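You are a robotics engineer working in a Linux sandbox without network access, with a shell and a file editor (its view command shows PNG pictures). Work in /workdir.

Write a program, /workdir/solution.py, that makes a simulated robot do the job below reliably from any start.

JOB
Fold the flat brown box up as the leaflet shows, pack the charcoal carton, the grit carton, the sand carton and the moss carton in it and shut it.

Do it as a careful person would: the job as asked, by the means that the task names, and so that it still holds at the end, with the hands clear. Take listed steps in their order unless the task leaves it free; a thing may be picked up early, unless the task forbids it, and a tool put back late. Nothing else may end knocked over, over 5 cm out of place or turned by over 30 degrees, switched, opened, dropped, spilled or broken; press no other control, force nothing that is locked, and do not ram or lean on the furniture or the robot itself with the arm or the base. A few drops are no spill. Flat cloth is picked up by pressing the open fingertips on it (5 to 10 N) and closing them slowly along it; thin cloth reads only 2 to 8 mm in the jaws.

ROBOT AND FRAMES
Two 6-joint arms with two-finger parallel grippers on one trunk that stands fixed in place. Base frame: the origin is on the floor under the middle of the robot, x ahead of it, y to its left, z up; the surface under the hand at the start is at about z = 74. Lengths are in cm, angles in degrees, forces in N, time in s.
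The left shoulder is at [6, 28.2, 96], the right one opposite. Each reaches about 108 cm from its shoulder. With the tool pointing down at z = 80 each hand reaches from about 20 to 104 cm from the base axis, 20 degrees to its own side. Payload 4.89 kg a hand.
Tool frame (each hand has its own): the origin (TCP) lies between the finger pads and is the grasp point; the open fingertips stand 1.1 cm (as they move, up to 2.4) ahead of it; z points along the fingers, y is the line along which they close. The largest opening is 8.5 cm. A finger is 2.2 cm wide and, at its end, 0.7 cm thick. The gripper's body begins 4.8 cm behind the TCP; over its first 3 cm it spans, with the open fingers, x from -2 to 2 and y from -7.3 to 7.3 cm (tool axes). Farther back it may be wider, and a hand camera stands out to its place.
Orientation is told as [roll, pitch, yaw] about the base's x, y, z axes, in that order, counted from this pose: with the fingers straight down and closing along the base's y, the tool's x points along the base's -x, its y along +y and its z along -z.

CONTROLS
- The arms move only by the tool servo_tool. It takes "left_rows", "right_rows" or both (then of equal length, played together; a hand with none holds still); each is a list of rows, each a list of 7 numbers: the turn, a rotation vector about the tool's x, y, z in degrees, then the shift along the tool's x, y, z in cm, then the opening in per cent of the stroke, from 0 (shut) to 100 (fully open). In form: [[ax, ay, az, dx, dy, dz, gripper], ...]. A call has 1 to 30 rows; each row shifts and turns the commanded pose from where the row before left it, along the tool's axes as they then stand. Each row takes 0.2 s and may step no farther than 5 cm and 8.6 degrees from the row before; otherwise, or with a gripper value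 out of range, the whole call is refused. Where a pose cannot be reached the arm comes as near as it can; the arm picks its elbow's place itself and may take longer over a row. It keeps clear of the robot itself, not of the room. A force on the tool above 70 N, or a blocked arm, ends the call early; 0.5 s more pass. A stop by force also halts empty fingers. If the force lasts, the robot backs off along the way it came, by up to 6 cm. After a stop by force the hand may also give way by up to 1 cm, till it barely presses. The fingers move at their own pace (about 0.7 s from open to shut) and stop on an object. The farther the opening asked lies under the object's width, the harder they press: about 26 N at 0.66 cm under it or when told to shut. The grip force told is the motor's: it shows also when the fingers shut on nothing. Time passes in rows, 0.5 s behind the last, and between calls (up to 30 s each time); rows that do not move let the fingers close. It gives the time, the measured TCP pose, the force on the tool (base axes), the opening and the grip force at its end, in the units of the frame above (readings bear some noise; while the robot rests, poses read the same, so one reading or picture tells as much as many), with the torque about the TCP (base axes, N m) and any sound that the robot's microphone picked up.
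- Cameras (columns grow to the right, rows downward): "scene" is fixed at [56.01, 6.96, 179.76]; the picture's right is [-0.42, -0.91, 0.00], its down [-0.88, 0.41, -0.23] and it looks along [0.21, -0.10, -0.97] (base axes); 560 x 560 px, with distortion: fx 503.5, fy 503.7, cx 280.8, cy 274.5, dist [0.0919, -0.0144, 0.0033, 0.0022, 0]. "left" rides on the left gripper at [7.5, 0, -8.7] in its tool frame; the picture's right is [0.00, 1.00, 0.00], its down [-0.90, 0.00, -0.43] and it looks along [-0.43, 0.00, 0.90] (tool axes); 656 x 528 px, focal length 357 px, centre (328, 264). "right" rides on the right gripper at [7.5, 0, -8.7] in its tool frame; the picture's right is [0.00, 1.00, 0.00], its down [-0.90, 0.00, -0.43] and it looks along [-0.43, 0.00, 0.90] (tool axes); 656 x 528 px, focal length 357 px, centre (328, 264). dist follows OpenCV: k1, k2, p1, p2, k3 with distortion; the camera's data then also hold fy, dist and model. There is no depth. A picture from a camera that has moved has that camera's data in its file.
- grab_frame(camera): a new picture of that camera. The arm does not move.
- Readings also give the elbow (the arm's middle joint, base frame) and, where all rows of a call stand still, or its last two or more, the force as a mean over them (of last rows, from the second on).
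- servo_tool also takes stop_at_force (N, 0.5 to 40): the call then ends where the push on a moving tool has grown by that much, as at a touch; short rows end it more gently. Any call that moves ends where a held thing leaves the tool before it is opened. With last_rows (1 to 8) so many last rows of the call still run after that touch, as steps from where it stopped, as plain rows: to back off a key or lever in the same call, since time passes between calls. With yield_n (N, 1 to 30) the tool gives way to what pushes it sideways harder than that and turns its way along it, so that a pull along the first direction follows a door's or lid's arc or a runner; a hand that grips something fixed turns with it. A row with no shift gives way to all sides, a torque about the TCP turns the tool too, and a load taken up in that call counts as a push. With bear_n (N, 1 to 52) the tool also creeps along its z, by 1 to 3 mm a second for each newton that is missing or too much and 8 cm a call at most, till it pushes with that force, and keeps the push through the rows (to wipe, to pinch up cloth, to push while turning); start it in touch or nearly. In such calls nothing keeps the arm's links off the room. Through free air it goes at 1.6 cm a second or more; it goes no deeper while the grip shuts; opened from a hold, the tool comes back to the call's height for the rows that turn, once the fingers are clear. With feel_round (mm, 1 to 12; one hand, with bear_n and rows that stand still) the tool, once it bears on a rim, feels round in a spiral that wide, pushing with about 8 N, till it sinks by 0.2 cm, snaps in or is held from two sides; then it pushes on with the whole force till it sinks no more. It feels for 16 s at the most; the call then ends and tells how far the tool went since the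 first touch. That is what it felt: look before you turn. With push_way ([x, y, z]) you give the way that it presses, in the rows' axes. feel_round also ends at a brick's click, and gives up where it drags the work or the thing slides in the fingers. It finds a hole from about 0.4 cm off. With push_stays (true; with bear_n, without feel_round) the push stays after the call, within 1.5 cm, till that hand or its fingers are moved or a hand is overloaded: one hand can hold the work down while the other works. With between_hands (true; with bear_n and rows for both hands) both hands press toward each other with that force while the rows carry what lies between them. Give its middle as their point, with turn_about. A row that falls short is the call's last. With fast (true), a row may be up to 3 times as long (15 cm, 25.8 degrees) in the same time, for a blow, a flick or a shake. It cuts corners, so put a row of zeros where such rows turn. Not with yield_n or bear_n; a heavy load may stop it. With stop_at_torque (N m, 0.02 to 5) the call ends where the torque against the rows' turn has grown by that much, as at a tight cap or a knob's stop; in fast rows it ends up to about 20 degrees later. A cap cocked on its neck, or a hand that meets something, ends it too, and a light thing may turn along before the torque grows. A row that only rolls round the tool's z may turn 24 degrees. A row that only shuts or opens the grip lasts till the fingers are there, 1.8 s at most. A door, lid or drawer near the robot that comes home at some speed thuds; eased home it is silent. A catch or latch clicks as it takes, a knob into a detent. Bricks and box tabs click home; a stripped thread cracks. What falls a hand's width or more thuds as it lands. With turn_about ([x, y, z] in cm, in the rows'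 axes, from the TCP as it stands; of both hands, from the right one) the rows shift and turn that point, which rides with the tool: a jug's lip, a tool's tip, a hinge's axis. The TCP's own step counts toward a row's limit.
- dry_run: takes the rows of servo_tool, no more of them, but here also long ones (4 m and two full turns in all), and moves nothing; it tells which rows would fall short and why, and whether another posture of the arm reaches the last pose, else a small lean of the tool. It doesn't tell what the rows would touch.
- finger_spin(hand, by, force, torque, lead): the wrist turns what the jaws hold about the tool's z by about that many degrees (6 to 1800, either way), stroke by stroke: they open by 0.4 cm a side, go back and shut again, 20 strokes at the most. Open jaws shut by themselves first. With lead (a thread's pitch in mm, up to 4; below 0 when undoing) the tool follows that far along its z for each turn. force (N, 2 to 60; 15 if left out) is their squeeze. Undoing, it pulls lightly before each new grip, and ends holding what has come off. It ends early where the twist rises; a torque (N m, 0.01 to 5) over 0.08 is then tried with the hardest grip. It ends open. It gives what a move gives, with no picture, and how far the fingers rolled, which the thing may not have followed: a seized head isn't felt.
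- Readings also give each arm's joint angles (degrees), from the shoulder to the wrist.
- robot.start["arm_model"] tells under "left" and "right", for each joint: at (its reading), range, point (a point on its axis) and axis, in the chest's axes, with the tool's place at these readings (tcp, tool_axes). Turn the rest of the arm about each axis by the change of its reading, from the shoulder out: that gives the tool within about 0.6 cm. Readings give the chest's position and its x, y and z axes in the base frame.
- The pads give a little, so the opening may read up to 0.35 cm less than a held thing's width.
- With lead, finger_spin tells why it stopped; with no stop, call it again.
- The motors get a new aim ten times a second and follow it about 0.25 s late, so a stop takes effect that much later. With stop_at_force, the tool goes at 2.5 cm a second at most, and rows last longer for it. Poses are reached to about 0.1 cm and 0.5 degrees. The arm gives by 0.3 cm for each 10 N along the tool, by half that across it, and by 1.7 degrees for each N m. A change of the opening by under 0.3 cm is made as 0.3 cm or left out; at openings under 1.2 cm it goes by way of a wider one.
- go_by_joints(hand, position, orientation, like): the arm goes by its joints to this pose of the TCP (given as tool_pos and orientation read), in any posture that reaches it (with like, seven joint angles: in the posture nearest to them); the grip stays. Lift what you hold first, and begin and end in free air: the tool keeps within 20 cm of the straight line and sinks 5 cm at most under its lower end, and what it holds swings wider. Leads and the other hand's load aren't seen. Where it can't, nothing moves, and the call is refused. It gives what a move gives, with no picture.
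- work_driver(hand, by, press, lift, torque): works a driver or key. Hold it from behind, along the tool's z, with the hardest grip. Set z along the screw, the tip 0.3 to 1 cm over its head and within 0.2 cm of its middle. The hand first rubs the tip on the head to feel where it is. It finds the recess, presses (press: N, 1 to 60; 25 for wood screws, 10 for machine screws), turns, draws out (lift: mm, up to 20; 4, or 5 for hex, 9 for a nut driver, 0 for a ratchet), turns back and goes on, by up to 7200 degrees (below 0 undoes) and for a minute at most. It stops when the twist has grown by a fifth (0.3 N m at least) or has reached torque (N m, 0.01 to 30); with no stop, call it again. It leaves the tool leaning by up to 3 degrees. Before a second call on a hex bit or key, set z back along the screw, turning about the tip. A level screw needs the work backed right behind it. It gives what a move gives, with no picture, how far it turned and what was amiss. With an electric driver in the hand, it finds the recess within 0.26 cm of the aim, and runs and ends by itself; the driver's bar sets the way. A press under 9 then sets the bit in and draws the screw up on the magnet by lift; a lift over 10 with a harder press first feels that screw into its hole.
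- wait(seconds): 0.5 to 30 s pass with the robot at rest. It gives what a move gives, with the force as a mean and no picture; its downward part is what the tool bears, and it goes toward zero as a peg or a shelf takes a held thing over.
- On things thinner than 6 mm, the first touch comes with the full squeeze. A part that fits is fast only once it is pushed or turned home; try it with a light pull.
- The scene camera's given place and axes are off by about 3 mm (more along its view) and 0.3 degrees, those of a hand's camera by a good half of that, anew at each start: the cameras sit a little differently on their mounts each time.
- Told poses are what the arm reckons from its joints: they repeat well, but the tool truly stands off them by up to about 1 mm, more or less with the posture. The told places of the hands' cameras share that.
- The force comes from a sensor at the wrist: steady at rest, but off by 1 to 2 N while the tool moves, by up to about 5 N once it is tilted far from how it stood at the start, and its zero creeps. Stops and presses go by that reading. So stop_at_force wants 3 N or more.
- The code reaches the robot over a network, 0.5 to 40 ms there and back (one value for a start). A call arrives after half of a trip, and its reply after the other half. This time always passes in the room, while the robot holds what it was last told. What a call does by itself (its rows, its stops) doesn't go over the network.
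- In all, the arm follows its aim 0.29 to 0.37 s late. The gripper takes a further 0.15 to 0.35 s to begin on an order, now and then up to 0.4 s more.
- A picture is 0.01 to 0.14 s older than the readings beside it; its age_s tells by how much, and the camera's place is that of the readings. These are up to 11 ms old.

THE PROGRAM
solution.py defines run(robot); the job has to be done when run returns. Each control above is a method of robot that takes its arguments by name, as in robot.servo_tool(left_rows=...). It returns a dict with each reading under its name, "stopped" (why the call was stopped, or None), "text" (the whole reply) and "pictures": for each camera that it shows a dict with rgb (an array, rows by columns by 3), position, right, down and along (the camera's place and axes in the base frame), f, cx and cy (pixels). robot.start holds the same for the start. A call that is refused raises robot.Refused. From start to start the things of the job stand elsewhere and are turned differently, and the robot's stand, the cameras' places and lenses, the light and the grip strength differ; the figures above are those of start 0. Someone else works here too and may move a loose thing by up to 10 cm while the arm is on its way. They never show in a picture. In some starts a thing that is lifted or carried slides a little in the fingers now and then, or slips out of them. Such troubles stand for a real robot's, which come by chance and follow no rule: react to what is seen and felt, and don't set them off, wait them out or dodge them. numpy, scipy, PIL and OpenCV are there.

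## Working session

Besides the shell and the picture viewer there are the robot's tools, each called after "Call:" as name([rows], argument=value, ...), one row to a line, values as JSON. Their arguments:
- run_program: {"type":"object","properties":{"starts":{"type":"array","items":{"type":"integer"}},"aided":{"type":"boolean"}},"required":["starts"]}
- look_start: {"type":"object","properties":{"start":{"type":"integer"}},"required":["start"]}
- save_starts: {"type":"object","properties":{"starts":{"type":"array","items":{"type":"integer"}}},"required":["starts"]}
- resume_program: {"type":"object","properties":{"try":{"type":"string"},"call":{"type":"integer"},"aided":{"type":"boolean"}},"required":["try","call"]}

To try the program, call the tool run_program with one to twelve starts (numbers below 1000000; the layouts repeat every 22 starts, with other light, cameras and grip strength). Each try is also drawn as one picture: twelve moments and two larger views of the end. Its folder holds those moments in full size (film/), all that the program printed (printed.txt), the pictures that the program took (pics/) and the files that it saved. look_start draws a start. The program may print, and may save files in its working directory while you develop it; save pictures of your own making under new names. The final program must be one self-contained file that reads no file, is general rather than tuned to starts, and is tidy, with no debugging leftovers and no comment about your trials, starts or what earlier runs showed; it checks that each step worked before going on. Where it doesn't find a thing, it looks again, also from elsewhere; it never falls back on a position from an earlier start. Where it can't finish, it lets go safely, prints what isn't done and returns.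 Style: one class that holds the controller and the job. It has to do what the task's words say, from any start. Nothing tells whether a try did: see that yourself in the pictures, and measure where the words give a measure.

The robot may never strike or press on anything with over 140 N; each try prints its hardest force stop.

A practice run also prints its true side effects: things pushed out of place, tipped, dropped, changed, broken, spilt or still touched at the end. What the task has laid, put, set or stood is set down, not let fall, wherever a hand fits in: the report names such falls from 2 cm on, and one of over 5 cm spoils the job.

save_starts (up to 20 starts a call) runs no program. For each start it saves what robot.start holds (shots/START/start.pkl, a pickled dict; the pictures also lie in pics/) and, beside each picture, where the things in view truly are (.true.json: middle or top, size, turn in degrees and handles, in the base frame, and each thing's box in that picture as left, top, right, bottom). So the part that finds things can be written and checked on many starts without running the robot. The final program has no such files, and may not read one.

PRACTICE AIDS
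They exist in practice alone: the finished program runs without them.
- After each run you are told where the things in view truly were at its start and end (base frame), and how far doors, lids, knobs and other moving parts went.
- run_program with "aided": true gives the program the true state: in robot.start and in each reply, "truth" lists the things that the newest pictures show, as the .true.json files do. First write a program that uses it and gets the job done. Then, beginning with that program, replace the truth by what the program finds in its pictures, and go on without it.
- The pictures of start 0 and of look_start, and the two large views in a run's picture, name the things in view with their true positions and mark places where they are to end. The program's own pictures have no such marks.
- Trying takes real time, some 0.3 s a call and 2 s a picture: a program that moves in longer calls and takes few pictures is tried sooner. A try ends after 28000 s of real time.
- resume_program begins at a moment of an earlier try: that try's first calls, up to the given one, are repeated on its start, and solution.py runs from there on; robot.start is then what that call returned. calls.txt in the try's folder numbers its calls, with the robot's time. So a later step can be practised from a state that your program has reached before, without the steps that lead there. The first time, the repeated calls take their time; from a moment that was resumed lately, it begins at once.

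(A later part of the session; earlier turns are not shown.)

View /workdir/dev/m0.png

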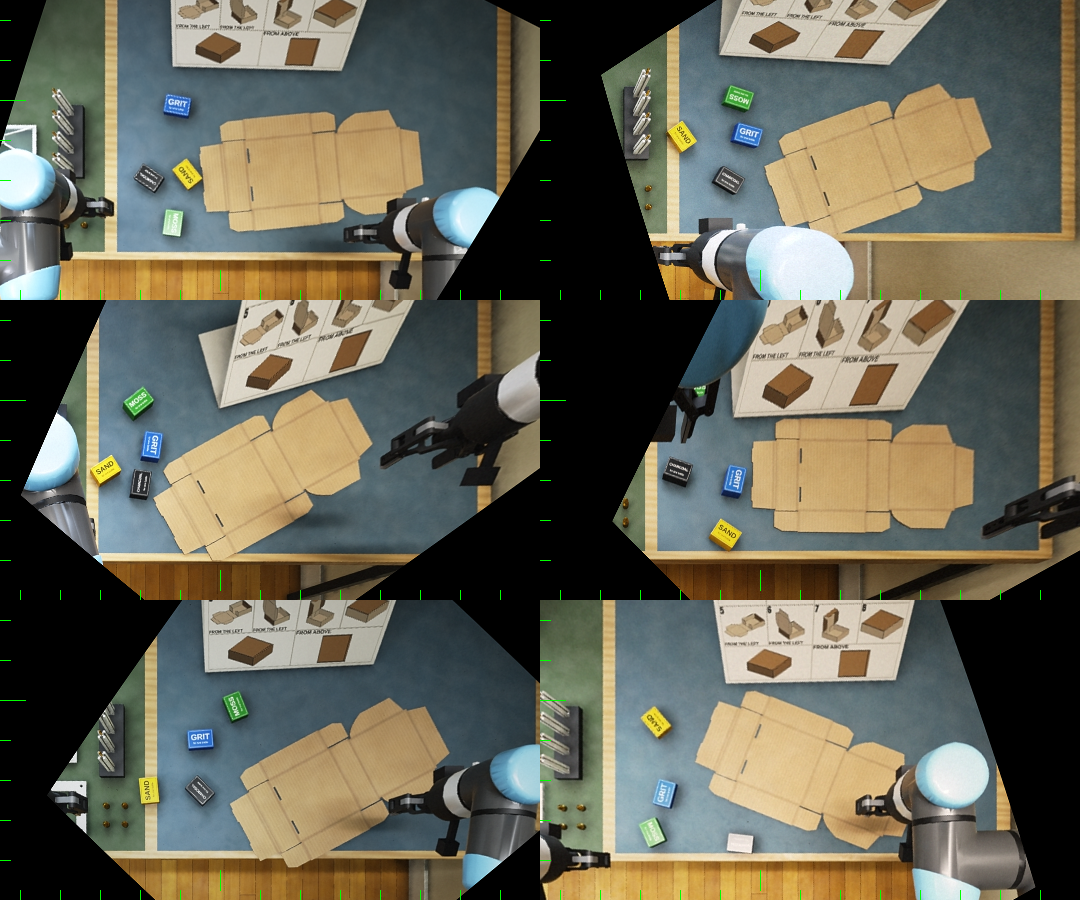

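```bash
cd /workdir && ls -la . dev runs | head -120 && cat dev/base.py dev/lib.py
```

```text
.:
total 40
drwxr-xr-x  7 agent agent  4096 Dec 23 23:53 .
drwxr-xr-x 22 root  root   4096 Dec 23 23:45 ..
drwxr-xr-x  2 agent agent  4096 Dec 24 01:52 dev
drwxr-xr-x  2 agent agent  4096 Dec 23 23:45 pics
drwxr-xr-x 30 agent agent  4096 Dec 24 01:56 runs
drwxr-xr-x 24 agent agent  4096 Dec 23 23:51 shots
-rw-r--r--  1 agent agent 10694 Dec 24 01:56 solution.py
drwxr-xr-x  3 agent agent  4096 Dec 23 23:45 start0

dev:
total 15560
drwxr-xr-x 2 agent agent    4096 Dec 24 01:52 .
drwxr-xr-x 7 agent agent    4096 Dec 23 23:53 ..
-rw-r--r-- 1 agent agent 1516085 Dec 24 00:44 a.png
-rw-r--r-- 1 agent agent 2947911 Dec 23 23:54 b.png
-rw-r--r-- 1 agent agent    4040 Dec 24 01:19 base.py
-rw-r--r-- 1 agent agent    1369 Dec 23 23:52 common.py
-rw-r--r-- 1 agent agent    1331 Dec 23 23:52 e1.py
-rw-r--r-- 1 agent agent     613 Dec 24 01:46 e10.py
-rw-r--r-- 1 agent agent     823 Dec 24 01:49 e11.py
-rw-r--r-- 1 agent agent     894 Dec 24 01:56 e12.py
-rw-r--r-- 1 agent agent    2696 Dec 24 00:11 e2.py
-rw-r--r-- 1 agent agent     760 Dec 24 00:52 e3.py
-rw-r--r-- 1 agent agent    1285 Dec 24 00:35 e4.py
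-rw-r--r-- 1 agent agent    1413 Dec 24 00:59 e5.py
-rw-r--r-- 1 agent agent     622 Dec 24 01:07 e6.py
-rw-r--r-- 1 agent agent    1083 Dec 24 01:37 e7.py
-rw-r--r-- 1 agent agent    1338 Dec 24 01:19 e8.py
-rw-r--r-- 1 agent agent    1081 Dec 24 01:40 e9.py
-rw-r--r-- 1 agent agent    1915 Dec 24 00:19 kin.py
-rwxr-xr-x 1 agent agent     212 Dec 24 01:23 last.sh
-rw-r--r-- 1 agent agent 1140099 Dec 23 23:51 leaf.png
-rw-r--r-- 1 agent agent    5760 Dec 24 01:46 lib.py
-rw-r--r-- 1 agent agent 1319585 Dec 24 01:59 m0.png
-rw-r--r-- 1 agent agent 3080424 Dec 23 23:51 m1.png
-rw-r--r-- 1 agent agent 2847652 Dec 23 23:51 m2.png
-rw-r--r-- 1 agent agent 1886659 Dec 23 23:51 m3.png
-rw-r--r-- 1 agent agent    3253 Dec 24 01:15 mock.py
-rw-r--r-- 1 agent agent     604 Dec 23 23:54 mont.py
-rw-r--r-- 1 agent agent 1080005 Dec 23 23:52 r.png
-rw-r--r-- 1 agent agent    1858 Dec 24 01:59 t.py

runs:
total 120
drwxr-xr-x 30 agent agent 4096 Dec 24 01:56 .
drwxr-xr-x  7 agent agent 4096 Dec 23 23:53 ..
drwxr-xr-x  4 agent agent 4096 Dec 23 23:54 003_start0
drwxr-xr-x  4 agent agent 4096 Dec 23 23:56 004_start17
drwxr-xr-x  4 agent agent 4096 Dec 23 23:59 005_start17
drwxr-xr-x  4 agent agent 4096 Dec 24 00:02 006_start17
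drwxr-xr-x  4 agent agent 4096 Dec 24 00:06 007_start17
drwxr-xr-x  4 agent agent 4096 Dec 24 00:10 008_start17
drwxr-xr-x  4 agent agent 4096 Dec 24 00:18 009_start17
drwxr-xr-x  4 agent agent 4096 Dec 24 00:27 010_start17
drwxr-xr-x  4 agent agent 4096 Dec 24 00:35 011_start17
drwxr-xr-x  4 agent agent 4096 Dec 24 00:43 012_start17
drwxr-xr-x  4 agent agent 4096 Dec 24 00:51 013_start17
drwxr-xr-x  4 agent agent 4096 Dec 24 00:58 014_start17
drwxr-xr-x  4 agent agent 4096 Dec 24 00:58 014_start8
drwxr-xr-x  4 agent agent 4096 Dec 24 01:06 015_start17
drwxr-xr-x  4 agent agent 4096 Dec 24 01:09 016_start17
drwxr-xr-x  4 agent agent 4096 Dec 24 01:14 017_start17
drwxr-xr-x  4 agent agent 4096 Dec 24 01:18 018_start17
drwxr-xr-x  4 agent agent 4096 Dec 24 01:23 019_start17
drwxr-xr-x  4 agent agent 4096 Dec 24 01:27 020_start17
drwxr-xr-x  4 agent agent 4096 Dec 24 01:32 021_start17
drwxr-xr-x  4 agent agent 4096 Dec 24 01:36 022_start17
drwxr-xr-x  4 agent agent 4096 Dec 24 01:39 023_start17
drwxr-xr-x  4 agent agent 4096 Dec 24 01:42 024_start17
drwxr-xr-x  4 agent agent 4096 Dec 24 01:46 025_start17
drwxr-xr-x  4 agent agent 4096 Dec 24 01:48 026_start17
drwxr-xr-x  4 agent agent 4096 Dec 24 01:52 027_start17
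drwxr-xr-x  4 agent agent 4096 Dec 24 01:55 028_start17
drwxr-xr-x  4 agent agent 4096 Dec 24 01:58 029_start17
import numpy as np, cv2, time
from scipy.spatial.transform import Rotation as Rot
np.set_printoptions(precision=2,suppress=True,linewidth=200)
R0=np.diag([-1.,1,-1])
def rot(axis,deg):
    a={'x':(1,0,0),'y':(0,1,0),'z':(0,0,1)}[axis] if isinstance(axis,str) else axis
    a=np.asarray(a,float);return Rot.from_rotvec(a/np.linalg.norm(a)*np.radians(deg)).as_matrix()
def unit(v):
    v=np.asarray(v,float);return v/np.linalg.norm(v)
def frame(z,y):
    z=unit(z);y=np.asarray(y,float);y=unit(y-z*(y@z));return np.stack([np.cross(y,z),y,z],1)
V=lambda *a:np.array(a,float)
class Ctl:
    def __init__(s,robot):
        s.r=robot;s.last=robot.start;s.cmd={};s.grip={};s.T={}
        for h in('left','right'):
            s.cmd[h]=s.meas(h);s.grip[h]=float(np.clip(s.last[h+'_width']/8.5*100,0,100))
            if s.grip[h]<6: s.grip[h]=0
        s.note(robot.start)
    def note(s,r):
        for t in r.get('truth',[]) if isinstance(r.get('truth',[]),list) else r['truth']['things']: s.T[t['name']]=t
    def meas(s,h):
        return np.array(s.last[h+'_tool_pos'],float),Rot.from_euler('xyz',s.last[h+'_orientation'],degrees=True).as_matrix()@R0
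    def force(s,h): return np.array(s.last[h+'_force'])
    def path(s,h,way,step,turn):
        p,R=s.cmd[h];g=s.grip[h];out=[]
        for w in way:
            q=p if w[0] is None else np.asarray(w[0],float);Q=R if len(w)<2 or w[1] is None else w[1];g2=g if len(w)<3 or w[2] is None else w[2]
            rv=Rot.from_matrix(R.T@Q).as_rotvec()
            n=max(1,int(np.ceil(max(np.linalg.norm(q-p)/step,np.degrees(np.linalg.norm(rv))/turn))))
            for i in range(1,n+1): out.append((p+(q-p)*i/n,R@Rot.from_rotvec(rv*i/n).as_matrix(),g2))
            p,R,g=q,Q,g2
        return out
    def move(s,left=None,right=None,step=4.,turn=8.,**kw):
        P={h:s.path(h,w,step,turn) for h,w in(('left',left),('right',right)) if w}
        n=max(map(len,P.values()))
        for h in P: P[h]+=[P[h][-1]]*(n-len(P[h]))
        for i in range(0,n,30):
            a={}
            for h in P:
                p,R=s.cmd[h];rows=[]
                for q,Q,g in P[h][i:i+30]:
                    rows.append([*map(float,Rot.from_matrix(R.T@Q).as_rotvec(degrees=True)),*map(float,R.T@(q-p)),float(g)]);p,R=q,Q
                a[h+'_rows']=rows;s.cmd[h]=(p,R);s.grip[h]=g
            s.last=s.r.servo_tool(**a,**kw);s.note(s.last)
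            x=[l for l in s.last['text'].split('\n') if not any(k in l[:45] for k in ('_tool_pos','_orientation','_force:','_torque:','_width','joint angles','_elbow','joints allow','chest ','time_s','stopped in','truth','stops so far','mean force','still pressing'))]
            if x and x!=['']: print('  note:',*x)
            for h in P:
                if np.linalg.norm(s.meas(h)[0]-s.cmd[h][0])>1.5 and not s.last['stopped']: print('  OFF',h,s.meas(h)[0]-s.cmd[h][0],s.force(h));s.cmd[h]=s.meas(h)
            if s.last['stopped']:
                print('  stopped:',s.last['stopped']) if 'as much as was asked' not in s.last['stopped'] else None
                for h in P: s.cmd[h]=s.meas(h)
                if 'blocked' in s.last['stopped']: raise Exception('blocked')
                return False
        return True
    def show(s,tag='',hands=('left','right')):
        o=f"{tag} t={s.last['time_s']}"
        for h in hands:
            p,R=s.meas(h);o+=f" | {h[0]} p{p} e{p-s.cmd[h][0]} r{np.degrees(Rot.from_matrix(R.T@s.cmd[h][1]).magnitude()):.1f} F{s.force(h)} w{s.last[h+'_width']}"
        print(o)
    def look(s,c):
        r=s.r.grab_frame(camera=c);s.note(r)
        if 'heard' in r['text']: print('  frame heard',[l for l in r['text'].split('\n') if 'heard' in l])
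        return r
    def hinges(s,tag=''):
        b=s.T['flat brown box']
        print(tag,'box',b['centre'],b['yaw'],b['tilt'],' '.join(''.join(w[0] for w in n[15:].split()).upper()+'=%.0f'%t['now'] for n,t in sorted(s.T.items()) if 'now' in t and 'box' in n and abs(t['now'])>1))
_f=open('log.txt','w')
def print(*a):
    _f.write(' '.join(map(str,a))+'\n');_f.flush()
UP=V(0,0,1)
def tipz(g): return np.interp(g,[0,20,40,55,70,85,100],[2.38,2.38,2.3,2.13,1.88,1.52,1.06])
def sind(a): return np.sin(np.radians(a))
def cosd(a): return np.cos(np.radians(a))
def ori(yaw,lean=0,to=(0,1)):
    """tool turned by yaw, its body leaning towards `to`"""
    return rot((-to[1],to[0],0),lean)@rot('z',yaw)@R0
class Job(Ctl):
    def sync(s,cam=None,tag=''):
        if cam: s.look(cam)
        s.hinges(tag)
        if 'mock' in vars(s.r) and hasattr(s,'B'): return
        b=s.T['flat brown box'];s.C=V(*b['centre'][:2],74);s.B=rot('z',b['yaw']-180)
    def at(s,p,R,g=0,n=None,finger=0,fat=False):
        """pose that puts the fingertips' middle (or one finger's) at box point p; with n, touching the plane through p"""
        p=V(*p);half=V(1.1,.33 if finger else 1.25 if fat else .66,0)
        if n is not None: p=p+unit(n)*(np.abs(R.T@unit(n))@half)
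        return (s.C+s.B@(p-R@V(0,finger*(g*.0425+.33),tipz(g))),s.B@R,g)
    def go(s,h,way,**k): return s.move(**{h:way},**k)
    def tip(s,h):
        p,R=s.meas(h);return s.B.T@(p+R[:,2]*tipz(s.grip[h])-s.C)
    def bf(s,h): return s.B.T@s.force(h)
    def say(s,h,tag):
        x=[l for l in s.last['text'].split('\n') if 'sound' in l or 'click' in l or 'heard' in l]
        print(f"{tag} t={s.last['time_s']} {h[0]} tip{s.tip(h)} F{s.bf(h)} w{s.last[h+'_width']} g{s.last[h+'_grip_force']}",*x)
    def over(s,h,w,z=12):
        p=s.cmd[h][0].copy();p[2]=max(p[2],76.4+z);q=w[0].copy();q[2]=max(q[2],76.4+z)
        return [(p,),(q,w[1],w[2]),w]
    def hold(s,h,uv,R,f=35):
        s.go(h,s.over(h,s.at((*uv,.6),R,0,UP)))
        s.go(h,[(None,)]*5,bear_n=f,push_stays=True,push_way=list((s.B@R).T@-UP));s.cmd[h]=s.meas(h);s.say(h,'hold')
    def unhold(s,h):
        p=s.cmd[h][0];s.cmd[h]=(p-1.8*UP,s.cmd[h][1]);s.go(h,[(p-1*UP,),(p,),(p+3*UP,)]);s.cmd[h]=s.meas(h)
    def park(s,h):
        s.unhold(h);s.go(h,s.over(h,s.at((-4,22 if h=='left' else -20,22),ori(-60 if h=='left' else 60,15 if h=='left' else 0),0)))
    def lift(s,h,hinge,out,L,R,F=18,top=45):
        out=V(*out,0);H=V(*hinge,0)
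        q=lambda r,z:s.at(H+out*r+UP*z,R,0,out)
        for attempt in range(3):
            s.go(h,(s.over(h,q(L+.9,1),8) if attempt==0 else [])+[q(L+.9,.3),q(L+.9,-.1),q(L+.9,-.1)]);f0=s.bf(h)@out;d=F*.04;z=-.15
            for k in range(4):
                s.go(h,[q(L-d,z)]*2,step=.3);f=s.bf(h)@out-f0;s.say(h,f' edge d={d:.2f} z={z:.2f}');e=s.tip(h)[2]
                if f>F-2 and e<.06 or 'mock' in vars(s.r): break
                d+=max(0,F-f)*.045;z-=max(0,e)
            s.go(h,[q((L-d)*cosd(a),z+(L-d)*sind(a)) for a in np.linspace(0,top,int(L*top/25))[1:]]);s.say(h,' lifted');f=s.bf(h)@out-f0
            s.go(h,[q(L+1.5,L*sind(top)),q(L+1.5,.5)],step=2)
            if f>2 or 'mock' in vars(s.r): return
        raise Exception('lift')
    def fold(s,h,hinge,out,L,R,top=138,dwell=2,r=4,a0=15):
        out=V(*out,0);H=V(*hinge,.15)
        way=[s.at(H+out*(L*cosd(a)+.15)+UP*max(.3,L*sind(a)-(L-r)),R,0,out) for a in np.arange(a0,90,30/L)]
        def face(a):
            n=out*sind(a)-UP*cosd(a);return s.at(H+r*(out*cosd(a)+UP*sind(a))+.15*n,R,0,out)
        way+=[face(a) for a in np.linspace(90,top,10)]
        s.go(h,way+[(None,)]*dwell,step=1);s.say(h,' folded')
        return [face(a) for a in np.linspace(top,90,4)]+[s.at(H+out*5+UP*r,R,0,out)]
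    def ear(s,h,su,sv,yaw,lean=0,top=152):
        H=V(su*8.75,sv*8.35,1.1);way=[]
        for a in np.linspace(-55,top,18):
            d=V(-su*sind(a),sv*cosd(a),0);n=V(su*cosd(a),sv*sind(a),0)
            way.append(s.at(H+np.interp(a,[30,90],[4.8,4])*d+.15*n+UP*np.interp(a,[40,90],[0,1.4]),ori(yaw,lean,(0,sv)),0,n,fat=True))
        s.go(h,s.over(h,way[0],8))
        s.go(h,way+[(None,)]*5,step=1.1);s.say(h,' ear')
        s.go(h,way[:10:-2]+[(way[11][0]+6*UP,)],step=2)
    def drag(s,xy,yaw=0):
        RL,RR=ori(-90,25,(0,1)),ori(45)
        P=lambda z:(s.at((0,11,z),RL,0,UP),s.at((0,-20,z),RR,0,UP))
        a,b=P(1);s.move(left=s.over('left',a),right=s.over('right',b))
        C0,y0=s.C.copy(),np.degrees(np.arctan2(s.B[1,0],s.B[0,0]));W=[P(.5),P(.1),P(-.3),P(-.6)]
        for t in np.linspace(0,1,20):
            s.C=C0+(V(*xy,74)-C0)*t;s.B=rot('z',y0+(yaw-y0)*t);W.append(P(-.6))
        W+=[P(-.6),P(.5),P(3)]
        for k in range(0,len(W),14):
            s.move(left=[w[0] for w in W[k:k+14]],right=[w[1] for w in W[k:k+14]]);s.show();s.look('left');s.hinges()
    def tgt(s): pass
    def pry(s,h,hinge,out,L,R,F=17,top=48):
        out=V(*out,0);H=V(*hinge,0)
        q=lambda r,z:s.at(H+out*r+UP*z,R,0,out)
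        s.go(h,s.over(h,q(L+.9,1),8)+[q(L+.9,.3),q(L+.9,-.1),q(L+.9,-.1)]);f0=s.bf(h)@out;d=F*.045;z=-.15
        for k in range(4):
            s.go(h,[q(L-d,z)]*2,step=.3);f=s.bf(h)@out-f0;s.say(h,f' edge d={d:.2f} z={z:.2f}');e=s.tip(h)[2]
            if f>F-2 and e<.06 or 'mock' in vars(s.r) or k==3: break
            d+=min(.4,max(0,F-f)*.055);z-=max(0,e)
        w=[q((L-d)*cosd(a),z+(L-d)*sind(a)) for a in np.linspace(0,top,int(L*top/25))[1:]]
        s.go(h,w,step=1);s.say(h,' lifted')
        return (L-d)*cosd(top),z+(L-d)*sind(top)
    def over_fold(s,h,hinge,out,L,R,r0,top,dwell,r=3.4,dv=0):
        out=V(*out,0);H=V(*hinge,.15)
        way=[s.at(H+out*r0[0]*(1-t)+.15*out+UP*(r0[1]+(r-r0[1])*t)+V(0,dv*t*t,0),R,0,out) for t in np.linspace(0,1,6)[1:]]
        def face(a):
            n=out*sind(a)-UP*cosd(a);return s.at(H+V(0,dv,0)+r*(out*cosd(a)+UP*sind(a))+.15*n,R,0,out)
        way+=[face(a) for a in np.linspace(90,top,9)[1:]]
        s.go(h,way+[(None,)]*dwell,step=1.2);s.say(h,' folded');s.look(h);s.hinges()
        s.go(h,[face(a) for a in np.linspace(top,80,5)]+[s.at(H+V(0,dv,0)+out*3+UP*(r+1),R,0,out)],step=2);s.look(h);s.hinges()
```

```bash
cd /workdir/dev && for f in e3.py e5.py e6.py e8.py e9.py e10.py e11.py e12.py; do echo "#### $f"; cat $f; done
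```

```text
#### e3.py
def run(robot):
    c=Job(robot);c.sync()
    c.drag((70,-14));c.sync(None,'dragged')
    HL=ori(-90,38,(0,1));HR=ori(90,35,(0,-1))
    c.hold('left',(0,2),HL)
    for su in (-1,1):
        c.lift('right',(su*8.65,-1),(su,0),5.3,ori(90),top=48)
        back=c.fold('right',(su*8.65,-1),(su,0),5.3,ori(90),top=183,dwell=30);c.sync('left','held')
        c.go('right',back,step=2);c.sync('left','free')
    for su in (1,-1):
        c.ear('right',su,-1,0);c.sync('left','free')
    c.park('left')
    c.hold('right',(0,-3.5),HR)
    for su in (1,-1):
        c.ear('left',su,1,0,20);c.sync('right','free')
    c.lift('left',(0,8.65),(0,1),11.05,ori(0),F=14,top=40);c.sync('right')
    c.fold('left',(0,8.65),(0,1),11.05,ori(0),top=90,r=9.5,a0=8);c.sync('right')
#### e5.py
def run(robot):
    c=Job(robot);c.sync('right')
    def q(phi,r,lean,w):
        R=ori(0,lean,(0,1));p=V(0,8.55,5.6)+r*V(0,-sind(phi),cosd(phi))+.15*V(0,cosd(phi),sind(phi))
        return c.at(p-.33*R[:,1],R,w/.085,finger=-1)
    def fork(v,z,lean,w):
        R=ori(0,lean,(0,1));return c.at(V(0,v,z)-.33*R[:,1],R,w/.085,finger=-1)
    c.say('right','hold')
    c.go('left',[c.at((0,12,9),ori(0)),c.at((0,12,4),ori(0)),c.at((0,8.7,4),ori(0,15),0,(0,1,0))],step=1);c.say('left','base');c.sync('right')
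    c.go('left',[c.at((0,8.7,9.3),ori(0,15),0,(0,1,0))],step=1);c.say('left','up');c.sync('right')
    c.go('left',[fork(9.4,9.3,15,.42*k) for k in range(1,11)]);c.say('left','opened');c.sync('right')
    for ph in ((0,15,30),(45,60),(75,90)):
        c.go('left',[q(a,3.6,15,4.2) for a in ph]+[(None,)],step=.6);c.say('left','ph%d'%ph[-1]);c.sync('right')
    c.look('left')
    for z,l in ((4.8,12),(3.8,6),(2.8,0)):
        c.go('left',[fork(4.9,z,l,4.2)],step=.5);c.say('left','z%.1f'%z);c.sync('right')
    c.look('left')
    for w,z in ((3.2,2.2),(2.2,1.7),(1.3,1.4)):
        c.go('left',[fork(8.8-w,z,0,w)]*3,step=.3);c.say('left','w%.1f'%w);c.sync('right')
    c.go('left',[(None,None,0)]*3);c.say('left','pinch');c.sync('right');print(c.last['text'])
    c.go('left',[(None,None,30)]*3);c.say('left','open');c.sync('right')
    c.go('left',[(c.cmd['left'][0]+10*UP,)]);c.sync('right');c.look('left')
#### e6.py
def run(robot):
    c=Job(robot);c.sync('right')
    def fork(v,z,lean,w):
        R=ori(0,lean,(0,1));return c.at(V(0,v,z)-.33*R[:,1],R,w/.085,finger=-1)
    c.say('left','start')
    c.go('left',[fork(6,.9,0,2.8)]*3,step=.3);c.say('left','low');c.sync('right')
    c.go('left',[c.at((0,7.8,.8),ori(0),0)]*5);c.say('left','pinch');c.sync('right')
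    for v in (8.0,8.2,8.4,8.6,8.8):
        c.go('left',[c.at((0,v,.8),ori(0),0)]*3);c.say('left','v%.1f'%v);c.sync('right')
    c.go('left',[(None,None,30)]*3);c.say('left','open');c.sync('right')
    c.go('left',[(c.cmd['left'][0]+10*UP,)]);c.sync('right');c.look('left')
#### e8.py
def run(robot):
    c=Job(robot);c.grip['left']=0;c.sync('right')
    if 'mock' in vars(robot): c.go('left',[c.at((0,8.35,.8),ori(0))]);c.go('right',[c.at((0,-3.5,.8),ori(90,35,(0,-1)))])
    for z in(.3,-.1,-.4):
        c.go('left',[c.at((0,8.35,z),ori(0))]*3,step=.2);c.say('left','down');c.sync('right')
    c.go('left',[c.at((0,8.35,.45),ori(0))]);c.park('right')
    c.C=c.C+c.B@V(0,8,0);c.go('left',[c.at((0,8.35,.6),ori(0))],step=2);c.sync('right')
    c.go('left',[(None,None,25)]);c.sync('right')
    c.go('left',[c.at((0,8.35,6.5),ori(0),25),(None,None,0),c.at((0,8,5.9),ori(0))])
    for z in(5.3,4.9):
        c.go('left',[c.at((0,8,z),ori(0))]*3,step=.2);c.say('left','top');c.sync('right')
    c.hold('left',(0,0),ori(-90,30,(0,1)))
    r=c.pry('right',(0,-30.25),(0,-1),4.5,ori(90),F=14,top=40);c.sync('right')
    def q(a,rho,dz,lean=0): return c.at((0,-8.65-rho*cosd(a),rho*sind(a)-dz),ori(90,lean,(0,-1)),0,(0,-1,0))
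    for w in((15,24.8,2),(25,25.2,2),(35,25.3,2.3),(45,25.3,2.3),(55,25.3,2.3,15),(65,22,1,35),(72,14,0,40),(70,7,0,40),(80,4.6,0,40),(97,4.6,0,40)):
        c.go('right',[q(*w)],step=1.5);c.say('right',str(w));c.sync('left')
    c.go('right',[(None,)]*10);c.look('scene')
    c.go('right',[q(50,4.6,0,40),q(20,10,0,40),q(12,17,0,30),q(12,21,0,0),q(50,32,0,0)],step=2.5);c.look('scene');c.sync('left')
#### e9.py
def run(robot):
    c=Job(robot);c.grip['left']=0;c.sync('right')
    if 'mock' in vars(robot): c.go('left',[c.at((0,8.35,.8),ori(0))]);c.go('right',[c.at((0,-3.5,.8),ori(90,35,(0,-1)))])
    c.hold('right',(0,-13),ori(90,30,(0,-1)))
    RL=ori(0,30,(0,1))
    def piv(a,d,z=2.5):
        n=V(0,cosd(a),sind(a));return c.at(V(0,-8.65,.15)+n*(17.45-d)+z*V(0,-sind(a),cosd(a)),RL,0,n)
    c.go('left',[(None,None,25),c.at((0,8.35,6.5),ori(0),25),c.at((0,12,6.5),RL,0),piv(0,-1),piv(0,0),piv(0,.6)]);c.say('left','press')
    for a0,a1 in((0,20),(20,50),(50,80),(80,95)):
        c.go('left',[piv(a,.6) for a in np.arange(a0,a1,5)+5]);c.say('left','a%d'%a1);c.look('right');c.hinges()
    c.go('left',[(None,)]*15);c.look('scene')
    c.go('left',[piv(a,.6) for a in np.arange(90,44,-5)]);c.say('left','back');c.look('right');c.hinges()
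    c.go('left',[piv(45,-2)]);c.say('left','free');c.look('right');c.hinges()
    c.go('left',[piv(45,-8)]);c.unhold('right');c.look('right');c.hinges();c.go('right',[c.at((0,-20,18),ori(90,10,(0,-1)))]);c.look('right');c.hinges();c.look('scene')
#### e10.py
def run(robot):
    c=Job(robot);c.look('right');c.C=V(72.85,-5.1,74);c.B=rot('z',-1.2)
    for su,top in((-1,166),(1,171)):
        r0=c.pry('right',(su*8.25,-22.5),(su,0),4.45,ori(90),F=14,top=52);c.look('right');c.hinges()
        c.over_fold('right',(su*8.25,-22.5),(su,0),4.45,ori(90),r0,top,5,dv=-3)
        c.go('right',[c.at((su*10,-30,7),ori(90)),c.at((0,-33,7),ori(90))]+([c.at((13,-30,7),ori(90))] if su<0 else []))
    r0=c.pry('right',(0,-30.25),(0,-1),4.5,ori(90),F=14,top=52);c.look('right');c.hinges()
    c.over_fold('right',(0,-30.25),(0,-1),4.5,ori(90),r0,145,5)
    c.look('scene');c.hinges()
#### e11.py
def run(robot):
    c=Job(robot);c.look('right');c.C=V(73.1,-5.25,74);c.B=rot('z',-1.3)
    if 'mock' in vars(robot): c.go('left',[c.at((0,-21.5,.6),ori(0,42,(0,1)))])
    def see(t=''):
        c.look('scene');c.look('left');c.hinges(t)
    c.go('right',c.over('right',c.at((15,-22.5,.4),ori(90)),8)+[c.at((8.4+4.45*cosd(a),-22.5,max(.4,4.45*sind(a)-1.2)),ori(90),0,(1,0,0)) for a in(15,30,45)])
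    c.over_fold('right',(8.25,-22.5),(1,0),4.45,ori(90),(3.1,2),174,5,dv=-3)
    c.go('right',c.over('right',c.at((0,-35,3),ori(90)),8))
    c.unhold('left');c.go('left',[c.at((0,-19,8),ori(0,42,(0,1)))],step=1);see('released')
    c.go('left',[c.at((0,-8,14),ori(0,25,(0,1))),c.at((0,1,7),ori(0,20,(0,1)))]);c.go('left',[c.at((0,2,1),ori(0,20,(0,1)))],step=1);see('down')
    c.hold('left',(0,2),ori(0,25,(0,1)));see('held')
#### e12.py
def run(robot):
    c=Job(robot);c.sync('left')
    def see(t=''):
        c.look('left');c.look('right');c.hinges(t)
    RL=ori(-90,45,(0,1))
    def q(g,r=12,lean=30,b=90):
        H=V(0,-8.65-5.3*cosd(b),.15+5.3*sind(b));n=V(0,-sind(g),-cosd(g))
        return c.at(H+r*V(0,-cosd(g),sind(g))+.15*n,ori(90,lean,(0,-1)),0,n)
    f=lambda v,z:c.at((0,v,z),RL,70,(0,1,0))
    c.move(left=[f(10.5,4.5),f(10.5,7.8)],right=[q(161)]);see('pre')
    c.go('left',[f(6.6,7.3)],step=1);c.say('left','tuck');see()
    c.go('right',[q(169)],step=.5);c.say('right','169');see()
    c.go('left',[f(12,8)]);see()
    for g in(174,179,181.5):
        c.go('right',[q(g,13)],step=.5);c.say('right',str(g));see()
    c.go('right',[q(165,13)],step=.5);see('free')
    c.go('right',[q(181.5,13)],step=.5);robot.wait(seconds=10);c.go('right',[q(165,13)],step=.5);see('free')
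    robot.wait(seconds=5);see('later')
```

```bash
cd /workdir/dev && for f in common.py kin.py mock.py mont.py last.sh; do echo "#### $f"; cat $f; done
```

```text
#### common.py
import json,pickle,numpy as np,cv2
def load(s): return pickle.load(open(f'/workdir/shots/{s}/start.pkl','rb'))
def truth(s):
    T={}
    for c in ['scene','left','right']:
        for t in json.load(open(f'/workdir/shots/{s}/pics/000_{c}.true.json'))['things']:
            T[t['name']]=t
    return T
def project(p,P):
    P=np.asarray(P,float)-np.asarray(p['position'])
    x=P@np.asarray(p['right']);y=P@np.asarray(p['down']);z=P@np.asarray(p['along'])
    x=x/z;y=y/z
    if p.get('dist') is not None:
        k1,k2,p1,p2,k3=p['dist'];r=x*x+y*y;k=1+k1*r+k2*r*r+k3*r**3
        x,y=x*k+2*p1*x*y+p2*(r+2*x*x),y*k+p1*(r+2*y*y)+2*p2*x*y
    return np.stack([p['cx']+p['f']*x,p['cy']+p.get('fy',p['f'])*y],-1)
def Rz(a):
    a=np.radians(a);return np.array([[np.cos(a),-np.sin(a),0],[np.sin(a),np.cos(a),0],[0,0,1]])
def rect(p,c,yaw,ur,vr,z,res=0.04):
    # picture: columns = -v , rows = -u (as seen by the robot from above)
    v=np.arange(vr[1],vr[0],-res);u=np.arange(ur[1],ur[0],-res)
    V,U=np.meshgrid(v,u)
    P=np.stack([U,V,0*U],-1)@Rz(yaw).T+[c[0],c[1],z]
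    q=project(p,P).astype(np.float32)
    return cv2.remap(p['rgb'],q[...,0],q[...,1],cv2.INTER_CUBIC)
def loadpic(path):
    p=json.load(open(path.replace('.png','.json')));p['rgb']=cv2.imread(path)[:,:,::-1].copy()
    for k in ['position','right','down','along']: p[k]=np.array(p[k])
    return p
#### kin.py
import numpy as np,pickle
from scipy.spatial.transform import Rotation as Rot
R0=np.diag([-1.,1,-1])
M=pickle.load(open('/workdir/shots/0/start.pkl','rb'))['arm_model']
IDX=[0,1,3,4,5,6]
def rod(a,t):
    K=np.array([[0,-a[2],a[1]],[a[2],0,-a[0]],[-a[1],a[0],0]]);return np.eye(3)+np.sin(t)*K+(1-np.cos(t))*K@K
def fk(h,q):
    m=M[h];R=np.eye(3);t=np.array([0,0,96.]);P=[];A=[]
    for k,i in enumerate(IDX):
        a=np.array(m['axis'][i]);a=a/np.linalg.norm(a);p=np.array(m['point'][i])
        P.append(R@p+t);A.append(R@a)
        r=rod(a,np.radians(q[k]-m['at'][i]));t=t+R@(p-r@p);R=R@r
    return R@np.array(m['tcp'])+t,R@np.array(m['tool_axes']).T,np.array(P),np.array(A)
def ik(h,p,R,q):
    q=np.array(q,float);rg=np.array(M[h]['range'])[IDX]
    for it in range(40):
        p0,R0_,P,A=fk(h,q)
        e=np.r_[p-p0,30*Rot.from_matrix(R@R0_.T).as_rotvec()]
        if np.linalg.norm(e)<.01: break
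        J=np.vstack([np.cross(A,p0-P).T,30*A.T])
        d=np.degrees(np.linalg.solve(J.T@J+.5*np.eye(6),J.T@e))
        q=np.clip(q+d*min(1,15/np.abs(d).max()),rg[:,0],rg[:,1])
    return q,np.linalg.norm(e)
def spheres(h,q,g=0):
    p,R,P,A=fk(h,q);S=[]
    def cap(a,b,r):
        for t in np.linspace(0,1,max(2,int(np.linalg.norm(b-a)/2))): S.append([*(a+(b-a)*t),r])
    n=P[4]-P[3];n/=np.linalg.norm(n);m=P[5]-P[4];m-=R[:,2]*(m@R[:,2]);w=P[4]+m;m/=np.linalg.norm(m)
    cap(P[2],P[3],4.2);cap(P[3]-n*3,P[4],4.2);cap(P[4]-m*3,w,4.2);cap(w-R[:,2]*3,p-R[:,2]*11,4.1)
    T=lambda *a:p+R@np.array(a)
    cap(T(3,0,-12),T(8,0,-9.7),1);S.append([*T(8,0,-9.7),2]);cap(T(-4,0,-9),T(-4,0,-11),2)
    o=g/100*4.25
    for s in(1,-1):
        cap(T(0,s*(o+.5),1.4-g*.013),T(0,s*(o+.6),-2),1.1);cap(T(0,s*(o+1.8),-2.8),T(0,s*(5+o*.25),-6.5-o*.4),1.6);cap(T(0,s*2,-6),T(0,s*2,-9),2.2)
    return np.array(S)
def gap(a,b):
    return (np.linalg.norm(a[:,None,:3]-b[None,:,:3],axis=2)-a[:,None,3]-b[None,:,3]).min()
#### mock.py
import sys,os,json,importlib.util
from kin import *
from common import load,truth
class Mock:
    class Refused(Exception): pass
    def __init__(s,n):
        s.start=load(n);s.T=truth(n);s.start['truth']=list(s.T.values());s.F=min(t['centre'][1] for c in ['scene','left','right'] for t in json.load(open(f'/workdir/shots/{n}/pics/000_{c}.true.json'))['things'] if t['name']=='finial');s.n=0;s.t=0;s.st={};s.mock=True
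        if len(sys.argv)>3: s.T['flat brown box'].update(centre=[float(sys.argv[2]),float(sys.argv[3]),74.15],yaw=180)
        for h in('left','right'):
            s.st[h]=dict(p=np.array(s.start[h+'_tool_pos']),R=Rot.from_euler('xyz',s.start[h+'_orientation'],degrees=True).as_matrix()@R0,g=100,q=np.array(s.start[h+'_joint angles'])[IDX])
    def reply(s):
        r=dict(s.start,pictures={},time_s=round(s.t,1),text='')
        for h,d in s.st.items():
            r[h+'_tool_pos']=list(d['p']);r[h+'_orientation']=list(Rot.from_matrix(d['R']@R0).as_euler('xyz',degrees=True));r[h+'_width']=d['g']*.085
            q=list(d['q']);q.insert(2,0);r[h+'_joint angles']=q
        return r
    def servo_tool(s,left_rows=None,right_rows=None,**kw):
        s.n+=1;rows={h:r for h,r in(('left',left_rows),('right',right_rows)) if r};n=len(next(iter(rows.values())));assert 1<=n<=30 and all(len(r)==n for r in rows.values())
        worst=99;err=0;el=180;low=999;w5=1;wall=99;tab=99
        for i in range(n):
            for h in rows:
                r=np.array(rows[h][i]);d=s.st[h];assert np.linalg.norm(r[:3])<=8.6 and np.linalg.norm(r[3:6])<=5 and 0<=r[6]<=100,r
                d['p']=d['p']+d['R']@r[3:6];d['R']=d['R']@Rot.from_rotvec(r[:3],degrees=True).as_matrix();d['g']=r[6]
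                d['q'],e=ik(h,d['p'],d['R'],d['q']);err=max(err,e);el=min(el,d['q'][2]);w5=min(w5,abs(np.sin(np.radians(d['q'][4]))))
            S={h:spheres(h,d['q'],d['g']) for h,d in s.st.items()}
            worst=min(worst,gap(S['left'],S['right']))
            wall=min(wall,(S['right'][:,1]-S['right'][:,3]).min()-s.F+111)
            for a in S.values():
                a=a[(a[:,3]>1.5)&(a[:,0]+a[:,3]>59)]
                if len(a): tab=min(tab,(a[:,2]-a[:,3]).min()-74)
            a=S['left'];a=a[(a[:,1]+a[:,3]>s.F)&(a[:,0]+a[:,3]>78)]
            if len(a): low=min(low,(a[:,2]-a[:,3]).min())
        s.t+=.2*n+.5
        if worst<2 or err>.1 or el<18 or low<91 or w5<.3 or wall<3 or tab<.5:
            import traceback
            st=[f'{f.name}:{f.lineno}' for f in traceback.extract_stack()[1:-2]]
            print(f'call {s.n} {list(rows)} gap {worst:.1f} err {err:.1f} elbow {el:.0f} low {low:.0f} w5 {w5:.2f} wall {wall:.0f} tab {tab:.1f}',' '.join(st),[d['q'].round().tolist() for d in s.st.values()] if err>.1 else '')
        return s.reply()
    def wait(s,seconds): s.t+=seconds;return s.reply()
    def grab_frame(s,camera): return dict(truth=s.start['truth'],pictures={camera:s.start['pictures'][camera]},stopped=None,text='')
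if __name__=='__main__':
    os.makedirs('/tmp/mock',exist_ok=True);os.chdir('/tmp/mock')
    sp=importlib.util.spec_from_file_location('sol','/workdir/solution.py');m=importlib.util.module_from_spec(sp);sp.loader.exec_module(m)
    r=Mock(int(sys.argv[1]));m.run(r);print('calls',r.n,'t',r.t)
#### mont.py
import sys,cv2,numpy as np
# mont.py out cols scale files...
out,cols,sc=sys.argv[1],int(sys.argv[2]),float(sys.argv[3])
ims=[]
for f in sys.argv[4:]:
    im=cv2.resize(cv2.imread(f),None,fx=sc,fy=sc,interpolation=cv2.INTER_AREA if sc<1 else cv2.INTER_CUBIC)
    cv2.putText(im,f.split('/')[-1][:-4],(4,16),0,.5,(0,0,255),1);ims.append(im)
H=max(i.shape[0] for i in ims);W=max(i.shape[1] for i in ims)
ims=[cv2.copyMakeBorder(i,0,H-i.shape[0],0,W-i.shape[1],0) for i in ims]
while len(ims)%cols: ims.append(ims[0]*0)
cv2.imwrite(out,np.vstack([np.hstack(ims[i:i+cols]) for i in range(0,len(ims),cols)]))
#### last.sh
#!/bin/bash
cd /workdir; date +%T; for d in $(ls -d runs/* | sort -V | tail -${1:-1}); do echo $d; cut -c1-220 $d/log.txt | grep -v truth | sed -e "s/ LFE=90//;s/ RFE=90//;s/ LS=90//;s/ RS=90//;s/ FW=90//"; done
```

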